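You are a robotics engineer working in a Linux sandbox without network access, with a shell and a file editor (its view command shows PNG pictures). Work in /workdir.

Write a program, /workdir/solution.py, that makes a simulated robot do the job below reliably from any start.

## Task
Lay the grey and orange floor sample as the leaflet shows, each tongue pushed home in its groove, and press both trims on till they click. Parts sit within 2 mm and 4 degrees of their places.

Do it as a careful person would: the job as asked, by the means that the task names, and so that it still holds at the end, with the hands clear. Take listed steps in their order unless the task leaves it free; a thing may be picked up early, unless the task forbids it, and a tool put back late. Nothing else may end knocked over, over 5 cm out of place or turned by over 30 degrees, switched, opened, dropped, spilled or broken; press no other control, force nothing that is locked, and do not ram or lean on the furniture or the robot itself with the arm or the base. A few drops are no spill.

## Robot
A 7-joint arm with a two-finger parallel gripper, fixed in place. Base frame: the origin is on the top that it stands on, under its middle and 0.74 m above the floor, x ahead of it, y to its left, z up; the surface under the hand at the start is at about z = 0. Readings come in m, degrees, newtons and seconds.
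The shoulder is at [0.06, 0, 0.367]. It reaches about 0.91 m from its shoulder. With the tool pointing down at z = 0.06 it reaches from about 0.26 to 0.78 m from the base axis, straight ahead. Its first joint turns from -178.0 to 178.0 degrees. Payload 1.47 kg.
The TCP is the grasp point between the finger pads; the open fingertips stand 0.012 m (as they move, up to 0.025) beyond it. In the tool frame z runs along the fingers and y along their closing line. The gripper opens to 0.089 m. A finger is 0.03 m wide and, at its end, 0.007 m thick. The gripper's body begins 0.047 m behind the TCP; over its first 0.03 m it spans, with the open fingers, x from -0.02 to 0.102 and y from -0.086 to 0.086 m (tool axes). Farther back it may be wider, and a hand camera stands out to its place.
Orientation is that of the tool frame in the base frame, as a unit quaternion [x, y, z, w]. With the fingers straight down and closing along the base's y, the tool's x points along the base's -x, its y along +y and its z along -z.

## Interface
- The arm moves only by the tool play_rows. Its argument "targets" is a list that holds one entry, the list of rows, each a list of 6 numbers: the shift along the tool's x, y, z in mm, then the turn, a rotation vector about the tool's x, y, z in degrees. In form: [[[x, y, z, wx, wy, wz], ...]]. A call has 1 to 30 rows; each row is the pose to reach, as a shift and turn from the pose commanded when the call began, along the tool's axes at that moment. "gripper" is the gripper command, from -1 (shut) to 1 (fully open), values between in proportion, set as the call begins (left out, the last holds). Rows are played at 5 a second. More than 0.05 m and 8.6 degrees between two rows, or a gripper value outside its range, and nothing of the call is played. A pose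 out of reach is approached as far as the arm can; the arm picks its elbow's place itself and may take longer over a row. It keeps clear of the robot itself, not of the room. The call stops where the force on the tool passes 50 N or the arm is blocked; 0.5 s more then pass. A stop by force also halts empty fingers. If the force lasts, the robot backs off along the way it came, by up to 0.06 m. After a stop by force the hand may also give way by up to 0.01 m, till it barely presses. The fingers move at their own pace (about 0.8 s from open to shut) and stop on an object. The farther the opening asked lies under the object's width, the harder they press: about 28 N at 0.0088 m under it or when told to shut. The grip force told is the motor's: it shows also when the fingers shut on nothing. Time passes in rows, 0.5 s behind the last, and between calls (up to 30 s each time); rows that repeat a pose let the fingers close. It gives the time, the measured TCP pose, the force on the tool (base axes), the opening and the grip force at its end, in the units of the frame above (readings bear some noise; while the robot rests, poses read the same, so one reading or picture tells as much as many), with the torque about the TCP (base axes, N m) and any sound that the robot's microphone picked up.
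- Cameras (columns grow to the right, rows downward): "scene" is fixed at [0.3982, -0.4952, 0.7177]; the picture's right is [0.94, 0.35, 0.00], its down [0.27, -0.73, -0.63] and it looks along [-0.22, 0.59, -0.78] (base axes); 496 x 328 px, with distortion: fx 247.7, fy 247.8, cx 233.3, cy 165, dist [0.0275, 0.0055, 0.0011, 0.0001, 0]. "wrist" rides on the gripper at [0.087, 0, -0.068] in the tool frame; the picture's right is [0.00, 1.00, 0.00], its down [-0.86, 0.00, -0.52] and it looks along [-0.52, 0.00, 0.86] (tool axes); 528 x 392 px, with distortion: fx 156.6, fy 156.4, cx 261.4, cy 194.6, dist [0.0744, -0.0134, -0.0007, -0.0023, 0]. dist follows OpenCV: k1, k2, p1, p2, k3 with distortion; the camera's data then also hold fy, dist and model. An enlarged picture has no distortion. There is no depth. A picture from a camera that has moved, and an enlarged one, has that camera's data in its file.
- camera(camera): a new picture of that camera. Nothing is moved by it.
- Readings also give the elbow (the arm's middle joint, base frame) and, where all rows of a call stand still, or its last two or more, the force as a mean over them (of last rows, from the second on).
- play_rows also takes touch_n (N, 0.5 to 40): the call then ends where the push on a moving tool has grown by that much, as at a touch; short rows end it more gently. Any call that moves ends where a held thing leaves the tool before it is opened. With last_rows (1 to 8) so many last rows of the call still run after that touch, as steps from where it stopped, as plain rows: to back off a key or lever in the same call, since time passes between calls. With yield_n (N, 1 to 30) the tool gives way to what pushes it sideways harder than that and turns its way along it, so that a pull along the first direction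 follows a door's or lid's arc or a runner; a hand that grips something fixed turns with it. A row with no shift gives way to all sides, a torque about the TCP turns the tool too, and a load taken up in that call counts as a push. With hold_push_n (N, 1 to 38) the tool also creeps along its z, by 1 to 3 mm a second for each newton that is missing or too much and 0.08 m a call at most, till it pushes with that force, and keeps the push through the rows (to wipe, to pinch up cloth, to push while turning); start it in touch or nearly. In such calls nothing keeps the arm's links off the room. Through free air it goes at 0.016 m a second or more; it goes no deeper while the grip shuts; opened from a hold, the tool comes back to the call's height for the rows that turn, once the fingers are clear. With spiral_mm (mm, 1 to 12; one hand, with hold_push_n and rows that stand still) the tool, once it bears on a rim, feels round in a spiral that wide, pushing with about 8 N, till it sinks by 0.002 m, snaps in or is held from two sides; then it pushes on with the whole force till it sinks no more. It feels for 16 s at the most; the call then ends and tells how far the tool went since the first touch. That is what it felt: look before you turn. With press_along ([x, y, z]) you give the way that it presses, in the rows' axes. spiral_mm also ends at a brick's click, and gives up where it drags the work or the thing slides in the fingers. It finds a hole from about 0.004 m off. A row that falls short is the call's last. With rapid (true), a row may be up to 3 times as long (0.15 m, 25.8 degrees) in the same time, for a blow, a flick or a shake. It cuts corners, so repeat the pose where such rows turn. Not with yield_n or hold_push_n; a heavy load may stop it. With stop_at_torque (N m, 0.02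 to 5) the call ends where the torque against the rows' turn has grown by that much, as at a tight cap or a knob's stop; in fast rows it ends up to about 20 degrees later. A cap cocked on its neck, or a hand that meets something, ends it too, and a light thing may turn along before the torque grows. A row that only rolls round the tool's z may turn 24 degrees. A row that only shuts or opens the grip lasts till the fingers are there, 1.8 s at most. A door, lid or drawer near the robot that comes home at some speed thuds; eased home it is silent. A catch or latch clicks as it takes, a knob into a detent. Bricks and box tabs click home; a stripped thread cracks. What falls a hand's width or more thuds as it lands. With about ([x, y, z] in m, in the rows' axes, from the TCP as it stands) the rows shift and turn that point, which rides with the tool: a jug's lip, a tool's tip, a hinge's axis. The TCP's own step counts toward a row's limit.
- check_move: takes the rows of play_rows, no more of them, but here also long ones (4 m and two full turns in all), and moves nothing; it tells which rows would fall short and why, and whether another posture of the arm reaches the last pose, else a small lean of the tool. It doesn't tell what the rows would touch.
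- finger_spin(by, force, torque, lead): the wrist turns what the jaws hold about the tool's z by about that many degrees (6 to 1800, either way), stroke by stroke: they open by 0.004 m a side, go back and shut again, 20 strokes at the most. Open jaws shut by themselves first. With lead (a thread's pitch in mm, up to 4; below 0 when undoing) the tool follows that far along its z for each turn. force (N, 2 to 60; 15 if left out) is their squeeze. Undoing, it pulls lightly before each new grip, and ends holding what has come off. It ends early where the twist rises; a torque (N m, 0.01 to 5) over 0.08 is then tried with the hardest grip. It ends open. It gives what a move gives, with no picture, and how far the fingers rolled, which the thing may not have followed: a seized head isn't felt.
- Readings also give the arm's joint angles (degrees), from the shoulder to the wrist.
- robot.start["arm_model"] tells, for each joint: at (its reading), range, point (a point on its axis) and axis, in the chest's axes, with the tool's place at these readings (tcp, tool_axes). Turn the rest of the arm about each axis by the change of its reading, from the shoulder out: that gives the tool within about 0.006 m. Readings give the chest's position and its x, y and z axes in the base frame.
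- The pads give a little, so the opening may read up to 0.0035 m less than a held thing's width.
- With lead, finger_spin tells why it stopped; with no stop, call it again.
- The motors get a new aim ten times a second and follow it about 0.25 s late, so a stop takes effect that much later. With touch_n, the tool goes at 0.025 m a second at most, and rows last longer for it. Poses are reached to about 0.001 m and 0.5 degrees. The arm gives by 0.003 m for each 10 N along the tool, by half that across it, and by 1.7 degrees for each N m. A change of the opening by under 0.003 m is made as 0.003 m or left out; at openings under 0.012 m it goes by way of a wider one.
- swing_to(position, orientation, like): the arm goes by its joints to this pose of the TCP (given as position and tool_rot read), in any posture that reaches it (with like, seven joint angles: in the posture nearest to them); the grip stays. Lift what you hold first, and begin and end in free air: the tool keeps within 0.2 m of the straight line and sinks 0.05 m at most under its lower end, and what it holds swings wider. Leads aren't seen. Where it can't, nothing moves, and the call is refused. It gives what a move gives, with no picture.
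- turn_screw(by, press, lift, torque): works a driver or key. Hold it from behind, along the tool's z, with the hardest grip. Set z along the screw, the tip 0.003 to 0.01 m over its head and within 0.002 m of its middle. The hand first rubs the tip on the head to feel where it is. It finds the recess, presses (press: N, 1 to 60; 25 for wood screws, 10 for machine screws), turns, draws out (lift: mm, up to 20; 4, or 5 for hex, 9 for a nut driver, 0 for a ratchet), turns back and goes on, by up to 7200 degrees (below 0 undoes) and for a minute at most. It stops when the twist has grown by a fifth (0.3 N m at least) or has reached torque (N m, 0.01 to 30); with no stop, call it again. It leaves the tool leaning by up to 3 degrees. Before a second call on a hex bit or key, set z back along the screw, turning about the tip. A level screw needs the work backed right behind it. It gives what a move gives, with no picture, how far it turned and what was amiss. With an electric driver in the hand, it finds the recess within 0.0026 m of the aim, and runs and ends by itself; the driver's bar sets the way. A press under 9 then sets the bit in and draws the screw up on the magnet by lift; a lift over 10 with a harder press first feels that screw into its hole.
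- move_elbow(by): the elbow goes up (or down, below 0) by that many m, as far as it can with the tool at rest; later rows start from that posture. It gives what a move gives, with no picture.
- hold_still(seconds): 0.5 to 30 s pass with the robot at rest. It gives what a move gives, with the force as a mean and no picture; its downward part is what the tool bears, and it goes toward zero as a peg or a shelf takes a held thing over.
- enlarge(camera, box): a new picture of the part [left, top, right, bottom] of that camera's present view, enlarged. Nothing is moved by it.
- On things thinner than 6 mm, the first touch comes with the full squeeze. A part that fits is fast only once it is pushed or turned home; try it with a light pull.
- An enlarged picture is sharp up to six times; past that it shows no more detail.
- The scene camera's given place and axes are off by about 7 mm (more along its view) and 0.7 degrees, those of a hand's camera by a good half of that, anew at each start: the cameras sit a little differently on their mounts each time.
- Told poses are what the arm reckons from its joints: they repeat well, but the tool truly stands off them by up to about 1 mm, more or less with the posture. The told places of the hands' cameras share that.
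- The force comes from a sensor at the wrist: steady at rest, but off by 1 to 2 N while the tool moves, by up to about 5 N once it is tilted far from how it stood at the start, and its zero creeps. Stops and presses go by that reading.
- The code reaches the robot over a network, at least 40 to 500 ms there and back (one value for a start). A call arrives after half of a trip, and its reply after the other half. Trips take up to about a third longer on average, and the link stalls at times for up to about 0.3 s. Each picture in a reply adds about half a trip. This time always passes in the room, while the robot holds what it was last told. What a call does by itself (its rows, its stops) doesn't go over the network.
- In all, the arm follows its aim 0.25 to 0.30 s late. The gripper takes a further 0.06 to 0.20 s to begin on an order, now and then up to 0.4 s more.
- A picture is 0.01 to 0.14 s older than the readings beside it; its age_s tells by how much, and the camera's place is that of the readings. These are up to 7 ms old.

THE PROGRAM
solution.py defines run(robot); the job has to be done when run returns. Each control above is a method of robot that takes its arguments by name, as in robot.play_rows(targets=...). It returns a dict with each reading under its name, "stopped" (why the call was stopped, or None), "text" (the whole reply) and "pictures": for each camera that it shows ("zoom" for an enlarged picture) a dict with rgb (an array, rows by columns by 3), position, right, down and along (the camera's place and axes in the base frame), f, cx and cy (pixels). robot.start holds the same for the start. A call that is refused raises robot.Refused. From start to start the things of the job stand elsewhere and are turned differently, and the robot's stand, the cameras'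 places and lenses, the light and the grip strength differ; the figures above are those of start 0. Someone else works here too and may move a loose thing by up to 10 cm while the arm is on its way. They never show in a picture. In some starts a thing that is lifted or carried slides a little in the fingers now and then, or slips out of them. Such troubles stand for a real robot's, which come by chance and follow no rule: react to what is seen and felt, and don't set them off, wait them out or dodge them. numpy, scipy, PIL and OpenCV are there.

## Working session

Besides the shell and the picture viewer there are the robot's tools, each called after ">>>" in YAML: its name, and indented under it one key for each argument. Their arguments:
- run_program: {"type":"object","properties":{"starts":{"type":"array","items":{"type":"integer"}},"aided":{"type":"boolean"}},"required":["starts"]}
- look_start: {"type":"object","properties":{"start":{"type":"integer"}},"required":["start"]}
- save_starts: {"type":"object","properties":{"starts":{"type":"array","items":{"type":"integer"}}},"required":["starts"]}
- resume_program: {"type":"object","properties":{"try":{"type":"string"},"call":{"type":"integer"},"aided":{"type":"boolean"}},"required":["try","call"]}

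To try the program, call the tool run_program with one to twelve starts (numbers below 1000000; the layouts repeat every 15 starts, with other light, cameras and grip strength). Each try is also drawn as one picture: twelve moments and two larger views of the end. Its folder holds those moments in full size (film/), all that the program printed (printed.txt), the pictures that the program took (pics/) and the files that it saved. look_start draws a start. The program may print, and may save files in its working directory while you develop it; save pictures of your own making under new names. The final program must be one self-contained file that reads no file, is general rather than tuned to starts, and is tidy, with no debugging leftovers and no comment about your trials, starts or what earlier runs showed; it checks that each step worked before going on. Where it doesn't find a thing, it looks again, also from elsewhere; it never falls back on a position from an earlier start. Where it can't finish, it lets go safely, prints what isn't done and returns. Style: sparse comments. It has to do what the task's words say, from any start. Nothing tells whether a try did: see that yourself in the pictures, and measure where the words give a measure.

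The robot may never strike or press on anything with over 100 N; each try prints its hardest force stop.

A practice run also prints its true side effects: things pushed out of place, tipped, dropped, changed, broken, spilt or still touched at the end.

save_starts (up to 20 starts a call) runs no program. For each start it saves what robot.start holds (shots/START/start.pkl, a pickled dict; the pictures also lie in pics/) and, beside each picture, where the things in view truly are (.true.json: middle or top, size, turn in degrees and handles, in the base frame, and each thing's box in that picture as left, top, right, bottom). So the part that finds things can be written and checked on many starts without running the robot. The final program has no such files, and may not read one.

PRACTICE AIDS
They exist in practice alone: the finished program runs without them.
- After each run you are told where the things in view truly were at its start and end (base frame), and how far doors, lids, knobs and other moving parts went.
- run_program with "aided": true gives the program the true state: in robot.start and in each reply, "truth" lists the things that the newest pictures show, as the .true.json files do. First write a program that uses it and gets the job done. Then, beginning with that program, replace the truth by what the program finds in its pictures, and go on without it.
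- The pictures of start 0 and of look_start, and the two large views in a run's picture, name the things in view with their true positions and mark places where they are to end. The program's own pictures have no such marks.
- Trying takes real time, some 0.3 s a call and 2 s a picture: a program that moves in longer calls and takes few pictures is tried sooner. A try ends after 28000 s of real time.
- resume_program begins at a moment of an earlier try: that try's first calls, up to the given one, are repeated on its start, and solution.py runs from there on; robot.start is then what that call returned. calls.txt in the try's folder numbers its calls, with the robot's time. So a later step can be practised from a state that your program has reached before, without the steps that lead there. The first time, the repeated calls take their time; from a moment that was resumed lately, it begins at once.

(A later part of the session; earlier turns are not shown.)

>>> run_program:
  starts: [0,1,2,3]
  aided: true

```text
start 0: the program ran to its end; ended at 459 s after 319 calls; force stops 0; side effects: none; picture: runs/015_start0/film.png
truly, at the start (base frame, m): sample board middle [0.398, 0.088, 0.017], turned 48.0 degrees; orange floor block middle [0.241, -0.097, 0.011], turned -135.0 degrees; orange floor block middle [0.168, -0.165, 0.011], turned -45.0 degrees; grey floor block middle [0.651, 0.314, 0.011], turned -135.0 degrees; grey floor block middle [0.58, 0.243, 0.011], turned -135.0 degrees; orange floor block middle [0.304, -0.165, 0.011], turned 135.0 degrees; orange floor block middle [0.299, -0.33, 0.011], turned 23.0 degrees; grey floor block middle [0.714, 0.25, 0.011], turned -45.0 degrees; grey floor block middle [0.646, 0.177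, 0.011], turned -135.0 degrees; orange floor block middle [0.37, -0.231, 0.011], turned 135.0 degrees; long edge trim middle [0.728, 0.163, 0.011], turned -135.0 degrees; short edge trim middle [0.765, 0.126, 0.011], turned -45.0 degrees
truly, at the end (base frame, m): sample board middle [0.398, 0.088, 0.017], turned 48.0 degrees; orange floor block middle [0.241, -0.097, 0.011], turned -134.0 degrees; orange floor block middle [0.298, 0.083, 0.027], turned 48.0 degrees; grey floor block middle [0.651, 0.314, 0.011], turned -135.0 degrees; grey floor block middle [0.58, 0.243, 0.011], turned -135.0 degrees; orange floor block middle [0.304, -0.165, 0.011], turned 135.0 degrees; orange floor block middle [0.299, -0.33, 0.011], turned 23.0 degrees; grey floor block middle [0.714, 0.25, 0.011], turned -45.0 degrees; grey floor block middle [0.646, 0.177, 0.011], turned -135.0 degrees; orange floor block middle [0.37, -0.231, 0.011], turned 135.0 degrees; long edge trim middle [0.728, 0.163, 0.011], turned -135.0 degrees; short edge trim middle [0.765, 0.126, 0.011], turned -45.0 degrees; block tray middle [0.269, -0.198, 0.006], turned -135.0 degrees
laying the orange block: no way to carry the part there
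while looking for the orange block: no way to reach the spot
Stopped: no orange block is to be found. Not done: orange block, grey block, grey block, orange block, orange block, grey block, grey block, orange block, short trim, long trim.
cpu 90

start 1: the program ran to its end; ended at 357 s after 290 calls; force stops 0; side effects: none; picture: runs/015_start1/film.png
truly, at the start (base frame, m): sample board middle [0.276, 0.337, 0.017], turned -80.0 degrees; orange floor block middle [0.189, 0.102, 0.011], turned -90.0 degrees; orange floor block middle [0.185, 0.002, 0.011], turned 0.0 degrees; grey floor block middle [0.189, 0.682, 0.011], turned -90.0 degrees; grey floor block middle [0.189, 0.582, 0.011], turned -90.0 degrees; orange floor block middle [0.282, 0.098, 0.011], turned 180.0 degrees; orange floor block middle [0.35, 0.004, 0.011], turned -149.0 degrees; grey floor block middle [0.286, 0.708, 0.011], turned -32.0 degrees; grey floor block middle [0.282, 0.582, 0.011], turned -90.0 degrees; orange floor block middle [0.375, 0.098, 0.011], turned 180.0 degrees; long edge trim middle [0.35, 0.63, 0.011], turned -90.0 degrees; short edge trim middle [0.402, 0.63, 0.011], turned 0.0 degrees
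truly, at the end (base frame, m): sample board middle [0.276, 0.337, 0.017], turned -80.0 degrees; orange floor block middle [0.334, 0.419, 0.027], turned -80.0 degrees; orange floor block middle [0.185, 0.002, 0.011], turned 0.0 degrees; grey floor block middle [0.189, 0.682, 0.011], turned -90.0 degrees; grey floor block middle [0.189, 0.582, 0.011], turned -90.0 degrees; orange floor block middle [0.308, 0.156, 0.017], turned -156.0 degrees; orange floor block middle [0.327, 0.363, 0.027], turned -79.0 degrees; grey floor block middle [0.286, 0.708, 0.011], turned -32.0 degrees; grey floor block middle [0.282, 0.582, 0.011], turned -90.0 degrees; orange floor block middle [0.375, 0.098, 0.011], turned -180.0 degrees; long edge trim middle [0.35, 0.63, 0.011], turned -90.0 degrees; short edge trim middle [0.402, 0.63, 0.011], turned 0.0 degrees; floor sample leaflet middle [0.555, 0.356, 0.133], turned -91.0 degrees
laying the orange block: no grip is in reach
laying the orange block: stopped in row 6: the held thing left the tool; the commanded pose is now the measured one
laying the orange block: the fingers came down on something
laying the orange block: a finger came down on something
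laying the orange block: the part is no longer where it was
laying the orange block: the part is no longer where it was
laying the orange block: the part is no longer where it was
laying the orange block: the part is no longer where it was
laying the orange block: a finger came down on something
laying the orange block: a finger came down on something
Stopped: laying the orange block failed 9 times. Not done: orange block, grey block, grey block, orange block, orange block, grey block, grey block, orange block, short trim, long trim.
cpu 63

start 2: the program ran to its end; ended at 1272 s after 740 calls; force stops 0; side effects: none; picture: runs/015_start2/film.png
truly, at the start (base frame, m): sample board middle [0.508, 0.01, 0.017], turned -133.0 degrees; orange floor block middle [0.276, -0.061, 0.011], turned -135.0 degrees; orange floor block middle [0.242, -0.188, 0.011], turned 94.0 degrees; grey floor block middle [0.686, 0.349, 0.011], turned -135.0 degrees; grey floor block middle [0.615, 0.278, 0.011], turned -135.0 degrees; orange floor block middle [0.339, -0.13, 0.011], turned 135.0 degrees; orange floor block middle [0.294, -0.264, 0.011], turned -28.0 degrees; grey floor block middle [0.774, 0.307, 0.011], turned -67.0 degrees; grey floor block middle [0.681, 0.212, 0.011], turned -135.0 degrees; orange floor block middle [0.405, -0.195, 0.011], turned 135.0 degrees; long edge trim middle [0.764, 0.198, 0.011], turned -135.0 degrees; short edge trim middle [0.8, 0.162, 0.011], turned -45.0 degrees
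truly, at the end (base frame, m): sample board middle [0.508, 0.01, 0.017], turned -133.0 degrees; orange floor block middle [0.609, 0.014, 0.027], turned -133.0 degrees; orange floor block middle [0.572, -0.026, 0.027], turned -133.0 degrees; grey floor block middle [0.569, 0.051, 0.027], turned -133.0 degrees; grey floor block middle [0.487, 0.053, 0.027], turned -133.0 degrees; orange floor block middle [0.532, 0.011, 0.027], turned -133.0 degrees; orange floor block middle [0.495, -0.028, 0.027], turned -133.0 degrees; grey floor block middle [0.535, -0.065, 0.027], turned -133.0 degrees; grey floor block middle [0.53, 0.088, 0.027], turned -133.0 degrees; orange floor block middle [0.405, -0.195, 0.011], turned 135.0 degrees; long edge trim middle [0.764, 0.198, 0.011], turned -135.0 degrees; short edge trim middle [0.8, 0.162, 0.011], turned -45.0 degrees; block tray middle [0.304, -0.163, 0.006], turned -135.0 degrees; floor sample leaflet middle [0.688, -0.156, 0.133], turned -135.0 degrees
laying the grey block: the fingers came down on something
laying the grey block: the part is no longer where it was
laying the grey block: the grip missed
laying the grey block: the grip missed
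laying the grey block: the part is no longer where it was
laying the grey block: the part is no longer where it was
laying the grey block: the part is no longer where it was
laying the grey block: the part is no longer where it was
laying the grey block: the part is no longer where it was
Stopped: laying the grey block failed 9 times. Not done: grey block, orange block, short trim, long trim.
cpu 143

start 3: the program ran to its end; ended at 901 s after 670 calls; force stops 0; side effects: none; picture: runs/015_start3/film.png
truly, at the start (base frame, m): sample board middle [0.549, 0.031, 0.017], turned 40.0 degrees; orange floor block middle [0.714, 0.203, 0.011], turned 45.0 degrees; orange floor block middle [0.787, 0.271, 0.011], turned 135.0 degrees; grey floor block middle [0.313, -0.225, 0.011], turned 46.0 degrees; grey floor block middle [0.383, -0.153, 0.011], turned 46.0 degrees; orange floor block middle [0.651, 0.271, 0.011], turned -45.0 degrees; orange floor block middle [0.648, 0.397, 0.011], turned 175.0 degrees; grey floor block middle [0.249, -0.163, 0.011], turned 136.0 degrees; grey floor block middle [0.317, -0.089, 0.011], turned 46.0 degrees; orange floor block middle [0.585, 0.337, 0.011], turned -45.0 degrees; long edge trim middle [0.234, -0.076, 0.011], turned 46.0 degrees; short edge trim middle [0.197, -0.039, 0.011], turned 136.0 degrees; floor sample leaflet middle [0.29, 0.29, 0.133], turned 45.0 degrees; block tray middle [0.686, 0.304, 0.006], turned 45.0 degrees; teal t-shirt middle [0.58, 0.606, 0.035], its own corners (two of the hem, then the upper outer ends) [[0.605, 0.666, 0.001], [0.602, 0.597, 0.001], [0.497, 0.539, 0.001], [0.535, 0.617, 0.001]], the middle of its top edge [0.553, 0.611, 0.077], 17% lying open
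truly, at the end (base frame, m): sample board middle [0.549, 0.031, 0.017], turned 40.0 degrees; orange floor block middle [0.525, 0.033, 0.027], turned 40.0 degrees; orange floor block middle [0.449, 0.04, 0.027], turned 40.0 degrees; grey floor block middle [0.518, -0.044, 0.027], turned 40.0 degrees; grey floor block middle [0.559, -0.009, 0.027], turned 40.0 degrees; orange floor block middle [0.567, 0.067, 0.027], turned 40.0 degrees; orange floor block middle [0.49, 0.074, 0.027], turned 40.0 degrees; grey floor block middle [0.532, 0.109, 0.027], turned 40.0 degrees; grey floor block middle [0.483, -0.002, 0.027], turned 40.0 degrees; orange floor block middle [0.601, 0.025, 0.027], turned 40.0 degrees; long edge trim middle [0.587, -0.04, 0.027], turned 40.0 degrees; short edge trim middle [0.592, 0.101, 0.027], turned -140.0 degrees; trim tray middle [0.284, -0.124, 0.006], turned 46.0 degrees; floor sample leaflet middle [0.29, 0.29, 0.133], turned 45.0 degrees; block tray middle [0.686, 0.304, 0.006], turned 45.0 degrees
laying the grey block: the part is no longer where it was
laying the orange block: no grip is in reach
The floor sample is laid and both trims have clicked on.
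cpu 45
```

```bash
cd /workdir; sed -i 's/np.float64(\([-0-9.]*\))/\1/; s/array(//' runs/015_*/log.txt; cut -c1-190 runs/015_start0/log.txt | uniq -c | head -70
```

```text
      1 survey #5 [401.28  84.41] 48.2 leaflet [ 665.65 -183.32] -135.3
      1 calib #11 [-1.23 -2.63 -5.89 -0.04  0.06 -0.12] [398.15  88.85] 48.35
      3     nofollow travel_to_best [   1.41    0.25    0.3  -136.41    0.     15.     -0.  ]
      1   scan #12 ['o0.73', 'o0.73', 'o0.73', 'o0.72', 'o0.69', 'g0.42', 'g0.38', 'g0.37', 'g0.34']
      1 0 examine #13 orange ([ 167.6 , -167.69,   18.  ]), -45, 0.0)
      1   pick #15 [-53.36   0.27   0.08   8.31  -0.5  -17.74   0.08] op 57.5 shift [-0.36 -0.2  -1.01 -0.28] [-10.   3. -44. 168.  -2.  27.  -6.] 
      1   held #16 [-0.89 -0.36  1.12 -0.23  0.27  0.26] op 57.5
      1   board #17 True [-0.19  0.45 -0.   -0.47] 0.52
      1   lower 19.7 True [0.3 0.3 0.8] [  0.33  24.68 -17.65]
      1     feel push_home True 2.6 z 51.8 [ 1.  -0.6  0.1]
      1     feel push_home False 1.3 z 51.6 [2.1 1.5 0.2]
      1     feel push_home True 3.1 z 52.0 [ 1.3 -1.1  0.2]
      1   board #18 True [-0.06 -0.12  0.1   0.31] 0.46
      1   inspect #19 [ 0.44 -0.55  0.   -0.03]
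      1 1 examine #20 orange ([238.63, -96.72,  18.  ]), -135, 0.0)
      1   pick #22 [-31.2    0.25   0.07 -13.79   0.   -10.19  -0.  ] op 57.5 shift [ 0.76 -0.37 -1.14 -0.2 ] [-17.  -0. -11. 173.  10.  17.   7.] 
      3     nofollow bring [ 31.58   0.31   0.07 106.62  -0.   -10.    -0.  ]
      1 !! laying the orange block: no way to carry the part there
      1     feel recover True 6.2 z 29.3 [ 0.9 -0.3  2.5]
      1   scan #23 ['o0.74', 'o0.72', 'o0.71', 'o0.66', 'o0.57', 'o0.53', 'g0.41', 'g0.38', 'g0.34', 'o0.69', 'g0.38']
      1     nofollow travel_to_best [ -1.04   0.27   0.16 106.04  -0.     0.     0.  ]
      2     nofollow travel_to_best [ -1.04   0.27   0.16 106.04   0.     0.    -0.  ]
      1     nofollow travel_to_best [-1.94  0.24  0.16 91.94 -0.   -0.    0.  ]
      2     nofollow travel_to_best [-1.94  0.24  0.16 91.94  0.    0.    0.  ]
      1     nofollow travel_to_best [  0.91   0.29   0.16 119.09   0.    -0.    -0.  ]
      2     nofollow travel_to_best [  0.91   0.29   0.16 119.09   0.     0.    -0.  ]
      3     nofollow travel_to_best [  3.62   0.31   0.16 131.38   0.     0.     0.  ]
      3     nofollow travel_to_best [-11.79   0.25   0.13 101.79  -0.    15.    -0.  ]
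      3     nofollow travel_to_best [ -9.38   0.28   0.13 114.38   0.    15.    -0.  ]
      3     nofollow travel_to_best [  6.86   0.32   0.16 143.14   0.     0.     0.  ]
      1     nofollow travel_to_best [ -5.92   0.31   0.13 125.92  -0.    15.     0.  ]
      2     nofollow travel_to_best [ -5.92   0.31   0.13 125.92   0.    15.    -0.  ]
      3     nofollow travel_to_best [ -1.79   0.34   0.13 136.79  -0.    15.    -0.  ]
      3     nofollow travel_to_best [-19.07   0.26   0.12 109.07  -0.    30.    -0.  ]
      1 !! while looking for the orange block: no way to reach the spot
      1 1 examine #25 orange None
      1   scan #26 ['o0.70', 's0.43', 'o0.74', 'o0.72', 'o0.71', 'o0.57', 'g0.41', 'g0.38', 'g0.34', 'o0.69', 'g0.38']
      3     nofollow travel_to_best [ -1.04   0.27   0.16 106.04   0.     0.    -0.  ]
      3     nofollow travel_to_best [  0.91   0.29   0.16 119.09   0.     0.     0.  ]
      1 1 examine #28 orange None
      1   scan #29 ['o0.74', 'o0.71', 'o0.70', 'g0.49', 'g0.37', 's0.43', 'o0.74', 'o0.71', 'o0.57', 'g0.41', 'g0.38', 'o0.69', 'g0.38']
      1 1 examine #31 orange None
      1   scan #32 ['o0.76', 'o0.69', 'o0.58', 'g0.36', 'g0.49', 's0.43', 'o0.74', 'o0.71', 'o0.57', 'g0.41', 'g0.38', 'o0.69', 'g0.38']
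      1 1 examine #34 orange None
      1   scan #35 ['o0.74', 'o0.71', 'o0.69', 'g0.44', 'g0.40', 'g0.35', 'g0.36', 's0.43', 'o0.74', 'o0.71', 'o0.57', 'g0.41', 'g0.38', 'o0.69', 'g0.38']
      1 1 examine #37 orange None
      1   scan #38 ['o0.76', 'o0.69', 'g0.34', 'g0.34', 'o0.71', 'g0.44', 'g0.36', 's0.43', 'o0.74', 'o0.71', 'o0.57', 'g0.41', 'g0.38', 'o0.69', 'g0.38']
      1 1 examine #40 orange None
      1   scan #41 ['o0.74', 'o0.71', 'o0.69', 'g0.42', 'o0.40', 'g0.38', 'g0.34', 'g0.34', 's0.43', 'o0.74', 'o0.57', 'g0.41', 'g0.38', 'o0.69', 'g0.38']
      1 1 examine #43 orange None
      1   scan #44 ['o0.76', 'o0.69', 'o0.59', 'g0.35', 'g0.34', 'g0.42', 'o0.40', 'g0.38', 's0.43', 'o0.74', 'o0.57', 'g0.41', 'g0.38', 'o0.69', 'g0.38']
      1 1 examine #46 orange None
      1   scan #47 ['o0.74', 'o0.71', 'o0.69', 'o0.43', 'g0.41', 'g0.35', 'g0.34', 'g0.38', 's0.43', 'o0.74', 'o0.57', 'g0.41', 'g0.38', 'o0.69', 'g0.38']
      1 1 examine #49 orange None
      1   scan #50 ['o0.76', 'o0.69', 'o0.59', 'g0.34', 'o0.43', 'g0.41', 'g0.35', 'g0.38', 's0.43', 'o0.74', 'o0.57', 'g0.41', 'g0.38', 'o0.69', 'g0.38']
      1 1 examine #52 orange None
      1   scan #53 ['o0.74', 'o0.71', 'o0.69', 'g0.46', 'g0.37', 'g0.34', 'g0.34', 'o0.43', 's0.43', 'o0.74', 'o0.57', 'g0.41', 'g0.38', 'o0.69', 'g0.38']
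      1 1 examine #55 orange None
      1   scan #56 ['o0.76', 'o0.69', 'o0.42', 'g0.46', 'g0.37', 'g0.34', 'g0.34', 'o0.43', 's0.43', 'o0.74', 'o0.57', 'g0.41', 'g0.38', 'o0.69', 'g0.38']
      1 1 examine #58 orange None
      1   scan #59 ['o0.74', 'o0.71', 'o0.70', 'o0.42', 'g0.40', 'g0.38', 'g0.34', 'g0.34', 's0.43', 'o0.74', 'o0.57', 'g0.41', 'g0.38', 'o0.69', 'g0.38']
      1 1 examine #61 orange None
      1   scan #62 ['o0.76', 'o0.69', 'o0.60', 'g0.36', 'o0.42', 'g0.40', 'g0.34', 'g0.34', 's0.43', 'o0.74', 'o0.57', 'g0.41', 'g0.38', 'o0.69', 'g0.38']
      1 1 examine #64 orange None
      1   scan #65 ['o0.74', 'o0.71', 'o0.70', 'g0.45', 'g0.36', 'o0.42', 'g0.34', 'g0.34', 's0.43', 'o0.74', 'o0.57', 'g0.41', 'g0.38', 'o0.69', 'g0.38']
      1 !! Stopped: no orange block is to be found. Not done: orange block, grey block, grey block, orange block, orange block, grey block, grey block, orange block, short trim, long trim.
```

View /workdir/runs/015_start0/film.png

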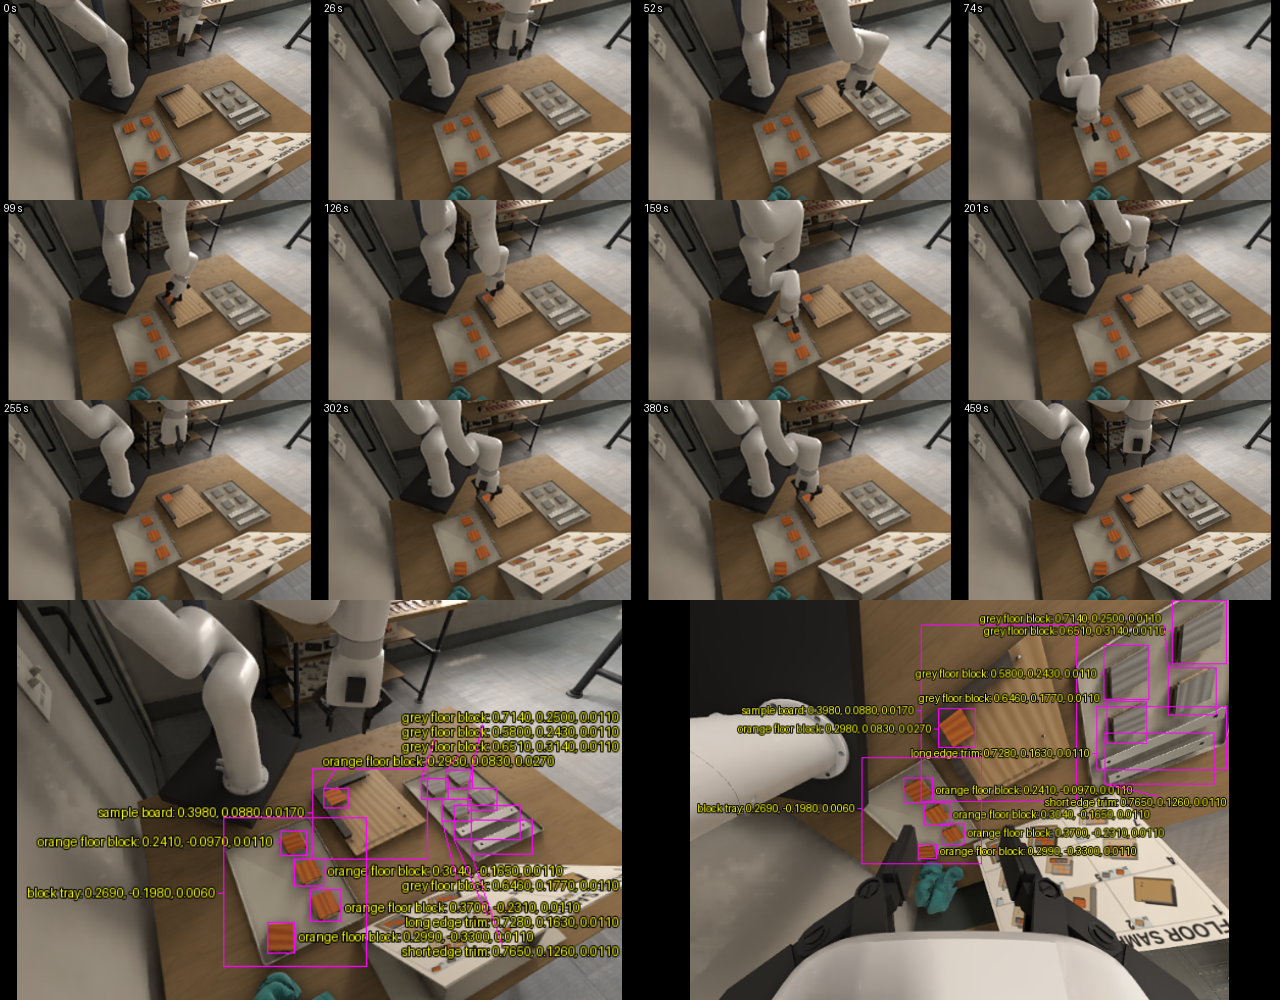

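```bash
cd /workdir; cut -c1-170 runs/015_start1/log.txt | uniq -c | head -90
```

```text
      1 survey #5 [270.92 335.66] -80.5 leaflet [555.89 356.47] -90.5
      1 calib #11 [ 3.53 -0.3   5.53 -0.22  0.17 -0.12] [276.48 337.81] -80.42
      1   scan #12 ['o0.74', 'o0.73', 'o0.72', 'o0.71', 'o0.69', 'g0.46']
      1 0 examine #13 orange ([187.19,   0.14,  18.  ]), 0, 0.0)
      3     nofollow pick [  48.31    0.41    0.05 -128.72   -0.    -25.      0.  ]
      3     nofollow pick [  51.25    0.43    0.05 -131.67   -0.    -18.      0.  ]
      1 !! laying the orange block: no grip is in reach
      1 0 examine #15 orange ([187.65, 100.37,  18.  ]), -90, 0.0)
      1   pick #17 [ 26.04   0.23   0.07 -26.39   0.06 -18.06  -0.01] op 57.6 shift [ 0.59 -0.24 -0.72 -0.09] [ 48.  -3. -15. 175.  23.  24.  11.] 
      1   held #18 [-0.68  0.    0.72  0.03  0.21 -0.03] op 57.6
      1   board #19 True [ 0.02 -0.02 -0.56 -0.08] 0.45
      1   lower 19.7 True [-0.4  0.1  0.8] [  0.53 -40.55 -18.01]
      1     feel push_home True 2.2 z 51.3 [ 0.2 -1.   0.1]
      1     feel push_home True 3.2 z 51.3 [-0.7 -0.1 -0.1]
      1     feel push_home True 2.5 z 51.3 [ 0.  -0.7  0.1]
      1   board #20 True [-0.6  -0.01  0.47  0.06] 0.51
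      1   inspect #21 [ 0.5  -0.5   0.    0.17]
      1 1 examine #22 orange ([280.34, 100.12,  18.  ]), -180, 0.0)
      1   pick #24 [ 23.7    0.24   0.07 -23.59   0.11   0.11   0.  ] op 57.6 shift [-0.29  0.15 -0.35  0.07] [ 59.   5. -26. 172.  29.   4.   4.] 
      1 !! laying the orange block: stopped in row 6: the held thing left the tool; the commanded pose is now the measured one
      1   scan #25 ['o0.75', 'o0.73', 'o0.73', 'o0.60', 'g0.41', 'g0.36', 'g0.46']
      1 1 examine #26 orange ([348.59,   4.9 ,  18.  ]), -149, 0.0)
      1   pick #28 [ 0.48  0.29  0.07 30.26  0.38  0.34  0.  ] op 57.6 shift [-0.25 -0.03 -0.69 -0.05] [ 120.  -17. -133.  160.  -55.   15.   10.] 
      1   held #29 [ 0.57 -0.4  -1.07  0.16  1.11 -0.25] op 57.6
      1   board #30 True [ 1.08 -0.48 -0.37  0.08] 0.47
      1   lower 19.2 True [ 0.  -0.3  0.6] [ 0.44 46.92  1.1 ]
      1     feel push_home True 19.6 z 50.9 [ 0.1 -0.1 -0.2]
      1     feel push_home True 2.3 z 51.4 [ 0.2 -0.6  0.2]
      1     feel push_home True 7.2 z 58.4 [-0.1 -0.4  0.3]
      1 !! laying the orange block: the fingers came down on something
      1   scan #31 ['o0.58', 'o0.56', 'g0.45', 'g0.44', 'o0.42', 'o0.73', 'o0.60', 'g0.46']
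      1 1 examine #32 orange ([333.26, 417.34,  34.  ]), 100, 0.0)
      1     nofollow pick [  53.33    0.44    0.04 -133.69    0.      0.     -0.  ]
      1     feel pick True 10.1 z 53.2 [-0.4 -0.2  0.7]
      1 !! laying the orange block: a finger came down on something
      1   scan #35 ['o0.69', 'g0.65', 'g0.60', 'o0.55', 'o0.53', 'o0.49', 'g0.41', 'g0.35', 'o0.73', 'o0.60', 'g0.46']
      1 1 examine #36 orange ([333.04, 416.94,  37.7 ]), 100, 0.0)
      1 !! laying the orange block: the part is no longer where it was
      1   scan #39 ['o0.68', 'o0.53', 'o0.52', 'g0.51', 'o0.48', 'o0.43', 'g0.41', 'g0.38', 'g0.34', 'g0.65', 'o0.60', 'g0.46']
      1 1 examine #40 orange None
      1   scan #41 ['o0.69', 'o0.53', 'g0.53', 'o0.51', 'g0.50', 'o0.47', 'o0.43', 'g0.42', 'g0.35', 'g0.34', 'o0.60', 'g0.46']
      1 1 examine #42 orange ([332.72, 417.01,  37.34]), 100, 0.0)
      1 !! laying the orange block: the part is no longer where it was
      1   scan #45 ['o0.67', 'o0.53', 'g0.53', 'g0.52', 'o0.50', 'o0.49', 'o0.43', 'g0.39', 'g0.36', 'g0.34', 'g0.34', 'o0.60', 'g0.46']
      1 1 examine #46 orange ([332.83, 416.8 ,  37.16]), 100, 0.0)
      1 !! laying the orange block: the part is no longer where it was
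      1   scan #49 ['g0.65', 'o0.53', 'o0.52', 'g0.40', 'o0.67', 'g0.52', 'o0.49', 'o0.43', 'g0.36', 'g0.34', 'g0.34', 'o0.60', 'g0.46']
      1 1 examine #50 orange ([332.89, 417.03,  37.57]), 100, 0.0)
      1 !! laying the orange block: the part is no longer where it was
      1   scan #53 ['o0.68', 'o0.60', 'g0.54', 'o0.54', 'o0.50', 'g0.49', 'o0.46', 'g0.38', 'g0.37', 'g0.34', 'g0.34', 'o0.60', 'g0.46']
      1 1 examine #54 orange None
      1   scan #55 ['o0.68', 'o0.53', 'g0.53', 'o0.50', 'g0.49', 'o0.48', 'o0.42', 'g0.38', 'g0.37', 'g0.34', 'g0.34', 'o0.60', 'g0.46']
      1 1 examine #56 orange ([333.09, 417.34,  34.  ]), 100, 0.0)
      1     feel pick True 9.9 z 53.2 [-0.1 -0.4  0.7]
      1 !! laying the orange block: a finger came down on something
      1   scan #59 ['o0.68', 'o0.54', 'g0.53', 'g0.50', 'o0.50', 'o0.49', 'g0.40', 'g0.37', 'g0.34', 'o0.42', 'g0.34', 'o0.60', 'g0.46']
      1 1 examine #60 orange ([333.04, 417.01,  37.02]), 100, 0.0)
      1     feel pick True 9.6 z 53.2 [0.1 0.2 0.3]
      1 !! laying the orange block: a finger came down on something
      1 !! Stopped: laying the orange block failed 9 times. Not done: orange block, grey block, grey block, orange block, orange block, grey block, grey block, orange block, shor
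```

View /workdir/runs/015_start1/film.png

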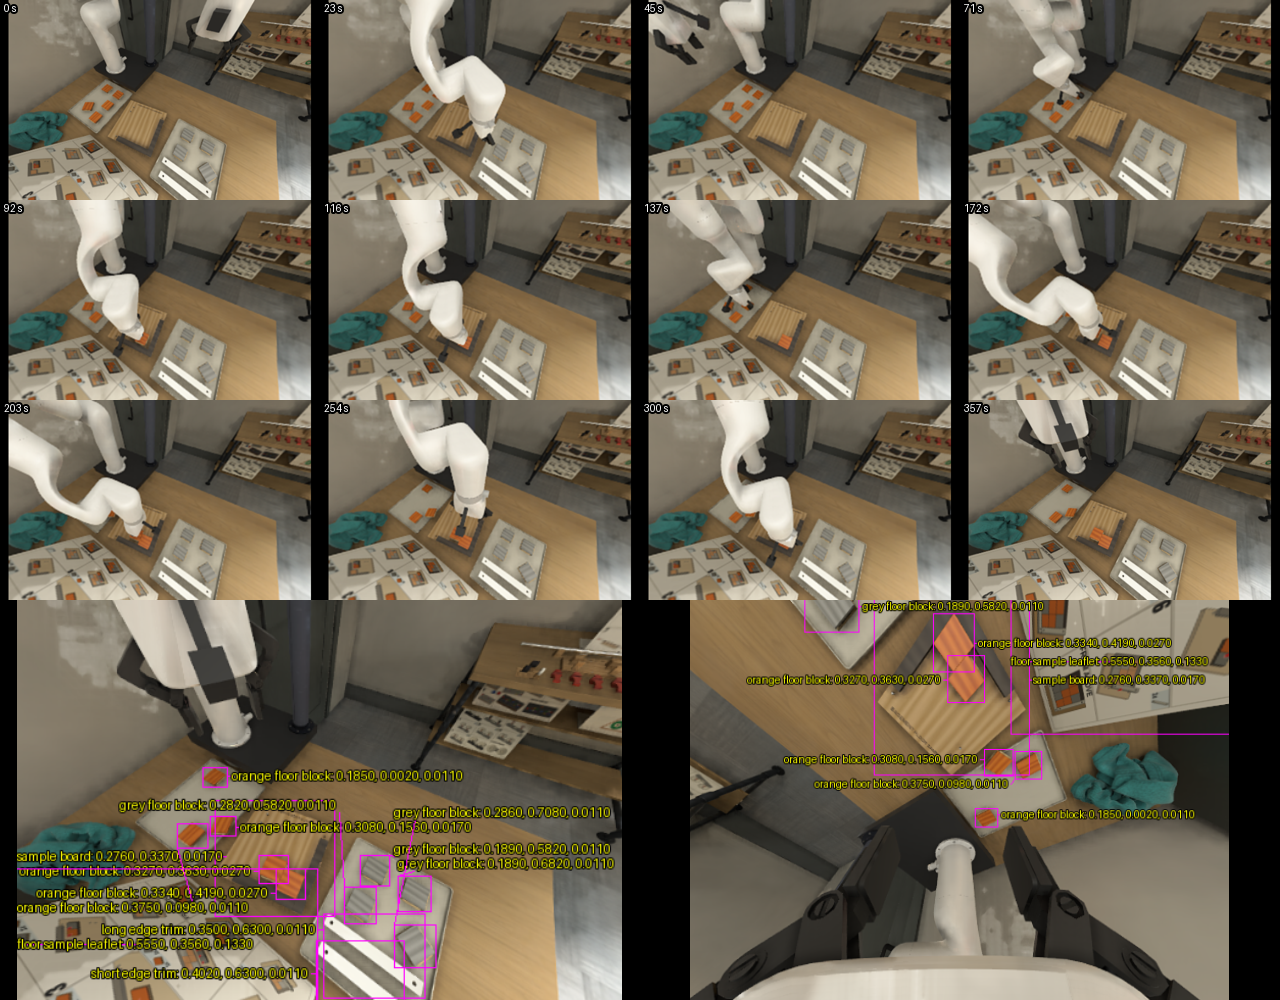

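```bash
cd /workdir; cut -c1-150 runs/015_start2/log.txt | uniq -c | grep -v "feel push_home [A-Za-z]* [0-3]\.\|  board #.* True" | head -100; echo; cut -c1-150 runs/015_start3/log.txt | uniq -c | grep -v "feel push_home [A-Za-z]* [0-3]\.\|  board #.* True\|lower\|inspect" | head -70
```

```text
      1 survey #5 [511.09  12.02] -133.0 leaflet [ 687.97 -163.01] -134.5
      1 calib #11 [-4.01 -1.16  5.4  -0.01  0.11  0.13] [508.84  10.19] -133.15
      1   scan #12 ['o0.75', 'o0.75', 'o0.73', 'o0.72', 'o0.71', 'g0.54', 'g0.47']
      1 0 examine #13 orange ([273.68, -61.88,  18.  ]), -135, 0.0)
      1   pick #15 [-7.48  0.25  0.07 52.47  0.12 -9.89 -0.01] op 57.7 shift [-0.52  0.21 -0.44  0.09] [-20.   2.   3. 170. -37.  15. -27.] 
      1   held #16 [-0.73  0.06  0.16  0.17  0.44 -0.01] op 57.7
      1   lower 20.0 True [0.  0.1 1. ] [ 0.56 41.28 -9.64]
      1   inspect #19 [ 1.01 -0.53  0.    0.13]
      1   inspect #21 [-0.03 -0.66  0.    0.17]
      1 1 examine #22 orange ([ 243.31, -187.01,   18.  ]), 94, 0.0)
      1   pick #24 [-46.14   0.26   0.07  49.69   0.23   0.12   0.  ] op 57.7 shift [ 0.03 -0.2  -0.63  0.04] [-71.   6.  20. 169. -18.   6. -37.] 
      1   held #25 [-0.27 -0.03  0.44  0.19  0.55 -0.09] op 57.7
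      1   lower 20.1 True [-0.2  0.3  0.7] [  0.49 141.29   0.53]
      1   inspect #28 [ 0.24 -0.38  0.   -0.25]
      1 2 examine #29 grey None
      1   scan #30 ['o0.74', 'o0.73', 'o0.71', 'g0.45', 'g0.41', 'g0.54', 'g0.00']
      1 2 examine #31 grey None
      1   scan #32 ['o0.74', 'o0.72', 'o0.70', 'g0.40', 'g0.45', 'g0.41', 'g0.00', 'g0.00']
      1 2 examine #33 grey None
      1 2 examine #34 grey None
      1 2 examine #36 grey None
      1 2 examine #37 grey None
      1 2 examine #39 grey None
      1   scan #40 ['s0.76', 'l0.75', 'g0.59', 'g0.57', 'g0.56', 'g0.53', 'o0.44', 'g0.34', 'o0.74', 'o0.72', 'o0.70']
      1 2 examine #41 grey ([773.55, 304.  ,  18.  ]), -67, 0.0)
      1   pick #43 [23.18  0.67  0.07 -0.11  0.04 25.24  0.01] op 57.7 shift [ 0.1   0.06 -0.64 -0.05] [-140.  -73.  151.   59.   46.   32.  -22.] 
      1   held #44 [ 0.14  0.02 -0.34  0.12  1.1   0.23] op 57.7
      1   lower 19.1 True [0.  0.4 0.3] [  0.37 -42.43  25.99]
      1   inspect #47 [-0.29 -0.16  0.   -0.02]
      1 3 examine #48 grey ([683.77, 348.45,  18.  ]), -135, 0.0)
      1   pick #50 [28.09  0.68  0.07 16.76  0.12 10.23  0.01] op 57.7 shift [ 0.1   0.03 -0.76  0.04] [-131.  -69.  143.   63.   48.   51.  -38.] 
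      1   held #51 [-0.12 -0.48 -0.43  0.05  0.51  0.21] op 57.7
      1   lower 19.4 True [0. 0. 1.] [ 0.46 43.2  10.64]
      1   inspect #54 [-0.08  0.29  0.    0.08]
      1 4 examine #55 orange ([ 339.46, -127.6 ,   18.  ]), 135, 0.0)
      1   pick #57 [-24.78   0.31   0.07  69.81  -0.06  -0.15   0.  ] op 57.7 shift [-0.14 -0.29 -0.51 -0.02] [-74.  16.  39. 158. -46.  14. -36.] 
      1   held #58 [-0.61  0.19  0.69  0.22  0.33  0.04] op 57.7
      1   lower 20.4 True [ 0.3 -0.1  0.9] [  0.45 136.23   0.04]
      1   inspect #61 [0.22 0.03 0.   0.01]
      1 5 examine #62 orange ([ 295.25, -266.96,   18.  ]), -28, 0.0)
      1   pick #64 [-48.24   0.35   0.07 110.35   0.22  -0.14  -0.  ] op 57.7 shift [-0.12  0.18 -0.4  -0.03] [ -59.   16.    9.  152.  -11.   13. -102.] 
      1   held #65 [-1.27 -0.17 -0.2   0.01  0.48 -0.18] op 57.7
      1   lower 19.8 True [ 0.4 -0.4  0.6] [  0.41 -37.92   0.38]
      1   inspect #68 [ 0.34 -0.17  0.   -0.03]
      1 6 examine #69 grey ([678.73, 212.22,  18.  ]), -135, 0.0)
      1   pick #71 [18.96  0.66  0.07 26.17 -0.26  0.02 -0.  ] op 57.7 shift [-0.01  0.37 -0.27 -0.06] [ 11.  57.  11.  75. -13.  49. -20.] 
      1   held #72 [-0.07 -0.38  0.   -0.11  0.26 -0.01] op 57.7
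      1   board #73 False [-0.  0.  0.  0.] 0.2
      1   held #75 [ 0.46  0.44 -0.56 -0.07  0.07  0.02] op 57.7
      1   lower 19.8 True [0.2 0.1 0.7] [ 0.46 34.77  0.53]
      1   inspect #77 [ 0.38  0.42  0.   -0.13]
      1 7 examine #78 grey ([613.1 , 277.86,  18.  ]), -135, 0.0)
      1   pick #80 [26.47  0.62  0.07 18.3   0.19 -0.17 -0.  ] op 57.3 shift [ 0.14  0.31 -0.19 -0.02] [ 16.  50.  12.  88. -14.  44. -10.] 
      1   held #81 [-0.01 -0.   -0.62  0.3   0.38 -0.07] op 57.7
      1   lower 19.7 True [ 0.2 -0.2  1. ] [ 0.41 39.4   0.39]
      1     feel push_home True 12.1 z 50.6 [0.3 0.2 0.3]
      1     feel push_home True 7.5 z 58.5 [0.1 0.2 0.7]
      1 !! laying the grey block: the fingers came down on something
      1   scan #83 ['g0.75', 'o0.74', 'g0.55', 'g0.52', 'g0.43', 'g0.37', 'g0.36', 's0.76', 'l0.75', 'o0.44', 'g0.34']
      1 7 examine #85 grey None
      1   scan #86 ['g0.74', 'o0.74', 'g0.56', 'g0.49', 's0.45', 'g0.39', 'g0.34', 'g0.37', 'g0.36', 's0.76', 'l0.75', 'o0.44']
      1 7 examine #88 grey None
      1   scan #89 ['o0.74', 'g0.74', 'g0.56', 'g0.45', 's0.43', 'g0.34', 'g0.37', 'g0.36', 's0.76', 'l0.75', 'o0.44']
      1 7 examine #91 grey ([532.03, -60.18,  23.02]), -153, 0.0)
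      1 !! laying the grey block: the part is no longer where it was
      1   scan #94 ['g0.74', 'o0.74', 'g0.56', 'g0.50', 'g0.42', 'g0.34', 'g0.34', 'g0.37', 'g0.36', 's0.76', 'l0.75', 'o0.44']
      1 7 examine #96 grey ([533.41, -66.01,  48.  ]), 68, 0.0)
      1 !! laying the grey block: the grip missed
      1   scan #99 ['o0.75', 'g0.74', 'g0.56', 'g0.52', 's0.40', 'g0.40', 'g0.34', 'g0.37', 'g0.36', 's0.76', 'l0.75', 'o0.44']
      1 7 examine #101 grey None
      1   scan #102 ['g0.74', 'o0.74', 'g0.58', 'g0.42', 'g0.35', 's0.40', 'g0.34', 'g0.37', 's0.76', 'l0.75', 'o0.44']
      1 7 examine #104 grey None
      1   scan #105 ['g0.75', 'o0.74', 'g0.56', 'g0.51', 'g0.43', 'g0.40', 'g0.38', 's0.40', 'g0.34', 'g0.37', 's0.76', 'l0.75', 'o0.44']
      1 7 examine #106 grey ([531.63, -65.36,  51.79]), -58, 0.0)
      1 !! laying the grey block: the grip missed
      1   scan #109 ['o0.76', 'g0.73', 'g0.59', 'g0.43', 'g0.41', 'g0.40', 's0.40', 'g0.34', 'g0.37', 's0.76', 'l0.75', 'o0.44']
      1 7 examine #111 grey None
      1   scan #112 ['o0.75', 'g0.71', 'g0.57', 'g0.52', 'g0.48', 'g0.41', 's0.40', 'g0.38', 'g0.37', 'g0.36', 'g0.37', 's0.76', 'l0.75', 'o0.44']
      1 7 examine #114 grey None
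      1   scan #115 ['o0.74', 'g0.73', 'g0.55', 'g0.41', 'g0.39', 'g0.48', 'g0.38', 'g0.36', 'g0.37', 's0.76', 'l0.75', 'o0.44']
      1 7 examine #117 grey ([531.23, -64.39,  48.  ]), -61, 0.0)
      1 !! laying the grey block: the part is no longer where it was
      1   scan #120 ['g0.74', 'o0.74', 'g0.56', 'g0.52', 'g0.40', 'g0.33', 'g0.39', 'g0.38', 'g0.36', 'g0.37', 's0.76', 'l0.75', 'o0.44']
      1 7 examine #122 grey None
      1   scan #123 ['o0.74', 'g0.73', 'g0.56', 'g0.49', 's0.45', 'g0.39', 'g0.35', 'g0.33', 'g0.36', 'g0.37', 's0.76', 'l0.75', 'o0.44']
      1 7 examine #125 grey ([530.62, -68.62,  48.  ]), 70, 0.0)
      1 !! laying the grey block: the part is no longer where it was
      1   scan #128 ['o0.75', 'g0.74', 'g0.56', 'g0.52', 'g0.41', 'g0.40', 's0.45', 'g0.35', 'g0.36', 'g0.37', 's0.76', 'l0.75', 'o0.44']
      1 7 examine #130 grey None
      1   scan #131 ['g0.75', 'o0.74', 'g0.56', 'g0.50', 'g0.44', 'g0.40', 's0.45', 'g0.35', 'g0.36', 'g0.37', 's0.76', 'l0.75', 'o0.44']
      1 7 examine #133 grey ([532.21, -63.35,  48.  ]), -70, 0.0)
      1 !! laying the grey block: the part is no longer where it was
      1   scan #136 ['o0.74', 'g0.74', 'g0.56', 'g0.49', 'g0.41', 'g0.39', 's0.45', 'g0.35', 'g0.36', 'g0.37', 's0.76', 'l0.75', 'o0.44']
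      1 7 examine #138 grey ([531.33, -65.08,  53.46]), -58, 0.0)
      1 !! laying the grey block: the part is no longer where it was
      1   scan #141 ['o0.76', 'g0.72', 'g0.57', 'g0.40', 'g0.37', 'g0.36', 'g0.35', 'g0.36', 's0.76', 'l0.75', 'o0.44']
      1 7 examine #143 grey None
      1   scan #144 ['o0.76', 'g0.73', 'g0.56', 'g0.51', 'g0.40', 'g0.38', 'g0.34', 'g0.37', 'g0.36', 's0.76', 'l0.75', 'o0.44']
      1 7 examine #146 grey None
      1   scan #147 ['o0.74', 'g0.74', 'g0.58', 'g0.42', 'g0.37', 'g0.34', 'g0.37', 'g0.36', 's0.76', 'l0.75', 'o0.44']

      1 survey #5 [546.81  25.04] 39.3 leaflet [286.7  294.51] 45.3
      1 calib #11 [ 1.79 -3.82 -2.44  0.14 -0.06  0.23] [548.33  29.86] 39.35
      1   scan #12 ['o0.74', 'o0.74', 'o0.74', 'o0.73', 'o0.72', 'g0.42', 'g0.40', 'g0.39', 'g0.35', 'g0.34']
      1 0 examine #13 orange ([787.3 , 272.74,  18.  ]), 135, 0.0)
      1   pick #15 [16.97  0.68  0.08 27.77 -0.01 24.58 -0.  ] op 57.6 shift [ 0.12 -0.01 -0.51 -0.07] [ 16.  70.   4.  56.  13.  32. -38.] 
      1   held #16 [ 0.1  -0.02  0.12 -0.23 -0.05 -0.04] op 57.6
      1 1 examine #20 orange ([646.97, 397.95,  18.  ]), 175, 0.0)
      1   pick #22 [31.16  0.69  0.07 53.97  0.17  9.82  0.01] op 57.6 shift [ 0.14 -0.   -0.41  0.03] [ 34.  64.  -4.  62.  16.  50. -62.] 
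      1   held #23 [-0.32  0.06 -4.15 -0.2   3.51 -0.29] op 57.2
      1 2 examine #27 grey None
      1 2 examine #28 grey None
      1 2 examine #29 grey ([683.63, 234.04,  18.  ]), -88, 0.0)
      1 !! laying the grey block: the part is no longer where it was
      1   scan #32 ['o0.75', 'o0.74', 'o0.74', 'g0.44', 'g0.44', 'g0.41', 'g0.38', 'g0.38', 'g0.35', 'g0.34', 'g0.33', 'g0.35']
      1 2 examine #34 grey None
      1 2 examine #36 grey None
      1 2 examine #38 grey None
      1 2 examine #40 grey None
      1 2 examine #42 grey None
      1 2 examine #44 grey None
      1 2 examine #46 grey None
      1 2 examine #47 grey None
      1 2 examine #49 grey None
      1   scan #50 ['l0.74', 's0.71', 'g0.63', 'g0.60', 'g0.59', 'g0.55', 'o0.75', 'o0.74', 'o0.74']
      1 2 examine #51 grey ([ 248.94, -159.91,   18.  ]), 136, 0.0)
      3     nofollow pick [ 13.1    0.51   0.04 116.25   0.     0.    -0.  ]
      1   pick #53 [-41.06   0.25   0.07  87.06   0.18   0.45   0.  ] op 57.6 shift [ 0.1   0.05 -0.21  0.04] [  55.  -20. -115.  165.  -72.   19.  -37.] 
      1   held #54 [ 0.98  0.37 -0.38  0.01  1.05 -0.12] op 57.6
      1 3 examine #58 grey ([318.89, -88.46,  18.  ]), 46, 0.0)
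      1   pick #60 [-19.09   0.27   0.07 -25.22   0.09   0.21   0.  ] op 57.6 shift [-0.43  0.28 -0.57 -0.  ] [  90.  -17. -125.  163.  -64.   16.   71.] 
      1   held #61 [ 0.61  0.3  -0.27 -0.1   0.73 -0.15] op 57.6
      1 4 examine #65 orange ([716.49, 202.29,  18.  ]), 45, 0.0)
      1   pick #67 [17.17  0.69  0.07 27.86  0.04 -0.11 -0.  ] op 57.6 shift [-0.29  0.07 -0.56 -0.13] [ 171.  -77. -126.   58.  -58.   69.   -6.] 
      1   held #68 [ 0.19  0.87 -0.62  0.14  0.28  0.07] op 57.6
      1 5 examine #72 orange ([650.59, 267.79,  18.  ]), -45, 0.0)
      1   pick #74 [24.66  0.65  0.07 20.   -0.02 -0.26  0.  ] op 57.6 shift [-0.14  0.86  0.19 -0.07] [ 171.  -72. -124.   74.  -60.   65.    7.] 
      1   held #75 [ 0.86  0.08 -1.82  0.35  0.73  0.02] op 57.6
      1 6 examine #79 grey ([ 315.39, -224.96,   18.  ]), 46, 0.0)
      1   pick #81 [-41.67   0.34   0.07  -2.63   0.02  -0.26  -0.  ] op 57.6 shift [-0.31 -0.03 -0.35 -0.02] [  73.  -29. -125.  149.  -62.   26.   48.] 
      1   held #82 [ 0.54 -0.67 -0.63  0.02  0.49  0.04] op 57.6
      1 7 examine #86 grey ([ 385.13, -153.5 ,   18.  ]), 46, 0.0)
      1   pick #88 [-25.46   0.36   0.07 -18.44   0.13   0.32   0.  ] op 57.6 shift [-0.04  0.14 -0.77  0.06] [  82.  -39. -118.  145.  -70.   36.   68.] 
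      1   held #89 [-0.17  0.01 -0.23 -0.04  0.49 -0.3 ] op 57.2
      1 8 examine #93 orange ([584.95, 333.83,  18.  ]), -45, 0.0)
      3     nofollow pick [ 1.16  0.56  0.04 34.19  0.    0.    0.  ]
      3     nofollow pick [  3.45   0.59   0.04  31.89  -0.   -10.     0.  ]
      3     nofollow pick [-1.45  0.52  0.04 36.8   0.   10.    0.  ]
      3     nofollow pick [  5.06   0.62   0.05  30.29  -0.   -18.     0.  ]
      3     nofollow pick [-3.72  0.5   0.05 39.07  0.   18.    0.  ]
      3     nofollow pick [   3.45    0.59    0.04 -148.11   -0.     10.      0.  ]
      3     nofollow pick [-5.84  0.48  0.05 41.19 -0.   25.    0.  ]
      3     nofollow pick [   6.31    0.65    0.05 -150.96   -0.     25.      0.  ]
      3     nofollow pick [   1.16    0.56    0.04 -145.81    0.      0.      0.  ]
      3     nofollow pick [   5.06    0.62    0.05 -149.71    0.     18.      0.  ]
      3     nofollow pick [   7.5     0.67    0.05 -152.15   -0.     32.      0.  ]
      3     nofollow pick [  6.31   0.65   0.05  29.04   0.   -25.     0.  ]
      1 !! laying the orange block: no grip is in reach
      1   scan #95 ['o0.72', 'l0.74', 's0.71']
      1 8 examine #96 orange ([585.03, 333.89,  18.  ]), -45, 0.0)
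      1   pick #98 [ 32.55   0.62   0.07 -77.73   0.02  -0.26  -0.  ] op 57.6 shift [ 0.06 -0.22 -0.83  0.  ] [ 174.  -69. -123.   83.  -62.   62.  108.] 
      1   held #99 [ 0.28  0.66 -0.66  0.29  0.17 -0.04] op 57.6
      1 9 examine #103 short ([196.71, -38.85,  18.  ]), 46, 0.0)
      1   pick #105 [ 13.24   0.23   0.09  32.55   0.16 -25.02  -0.03] op 24.1 shift [-0.88 -0.03 -0.72 -0.13] [ 84. -48. -94. 168. -74.  72.  18.] 
      1   held #106 [ 0.17  0.51  0.44 -0.09  0.04 -0.3 ] op 24.1
      1     feel press_home True 4.9 z 59.1 [-0.5 -0.2  1.4]
      1     heard snap z 58.0 [-0.8 -0.7  2. ]
      1 10 examine #110 long ([233.65, -75.02,  18.  ]), 46, 0.0)
      1   pick #112 [ -4.7    0.23   0.08  50.26  -0.09 -18.51   0.01] op 24.1 shift [-0.2   0.02 -0.58  0.08] [ 63. -38. -90. 170. -77.  58.   1.] 
      1   held #113 [ 0.49  0.4   0.59 -0.03 -0.61 -0.03] op 24.1
      1     feel press_home True 5.3 z 59.3 [-0.3  0.2  1.2]
```

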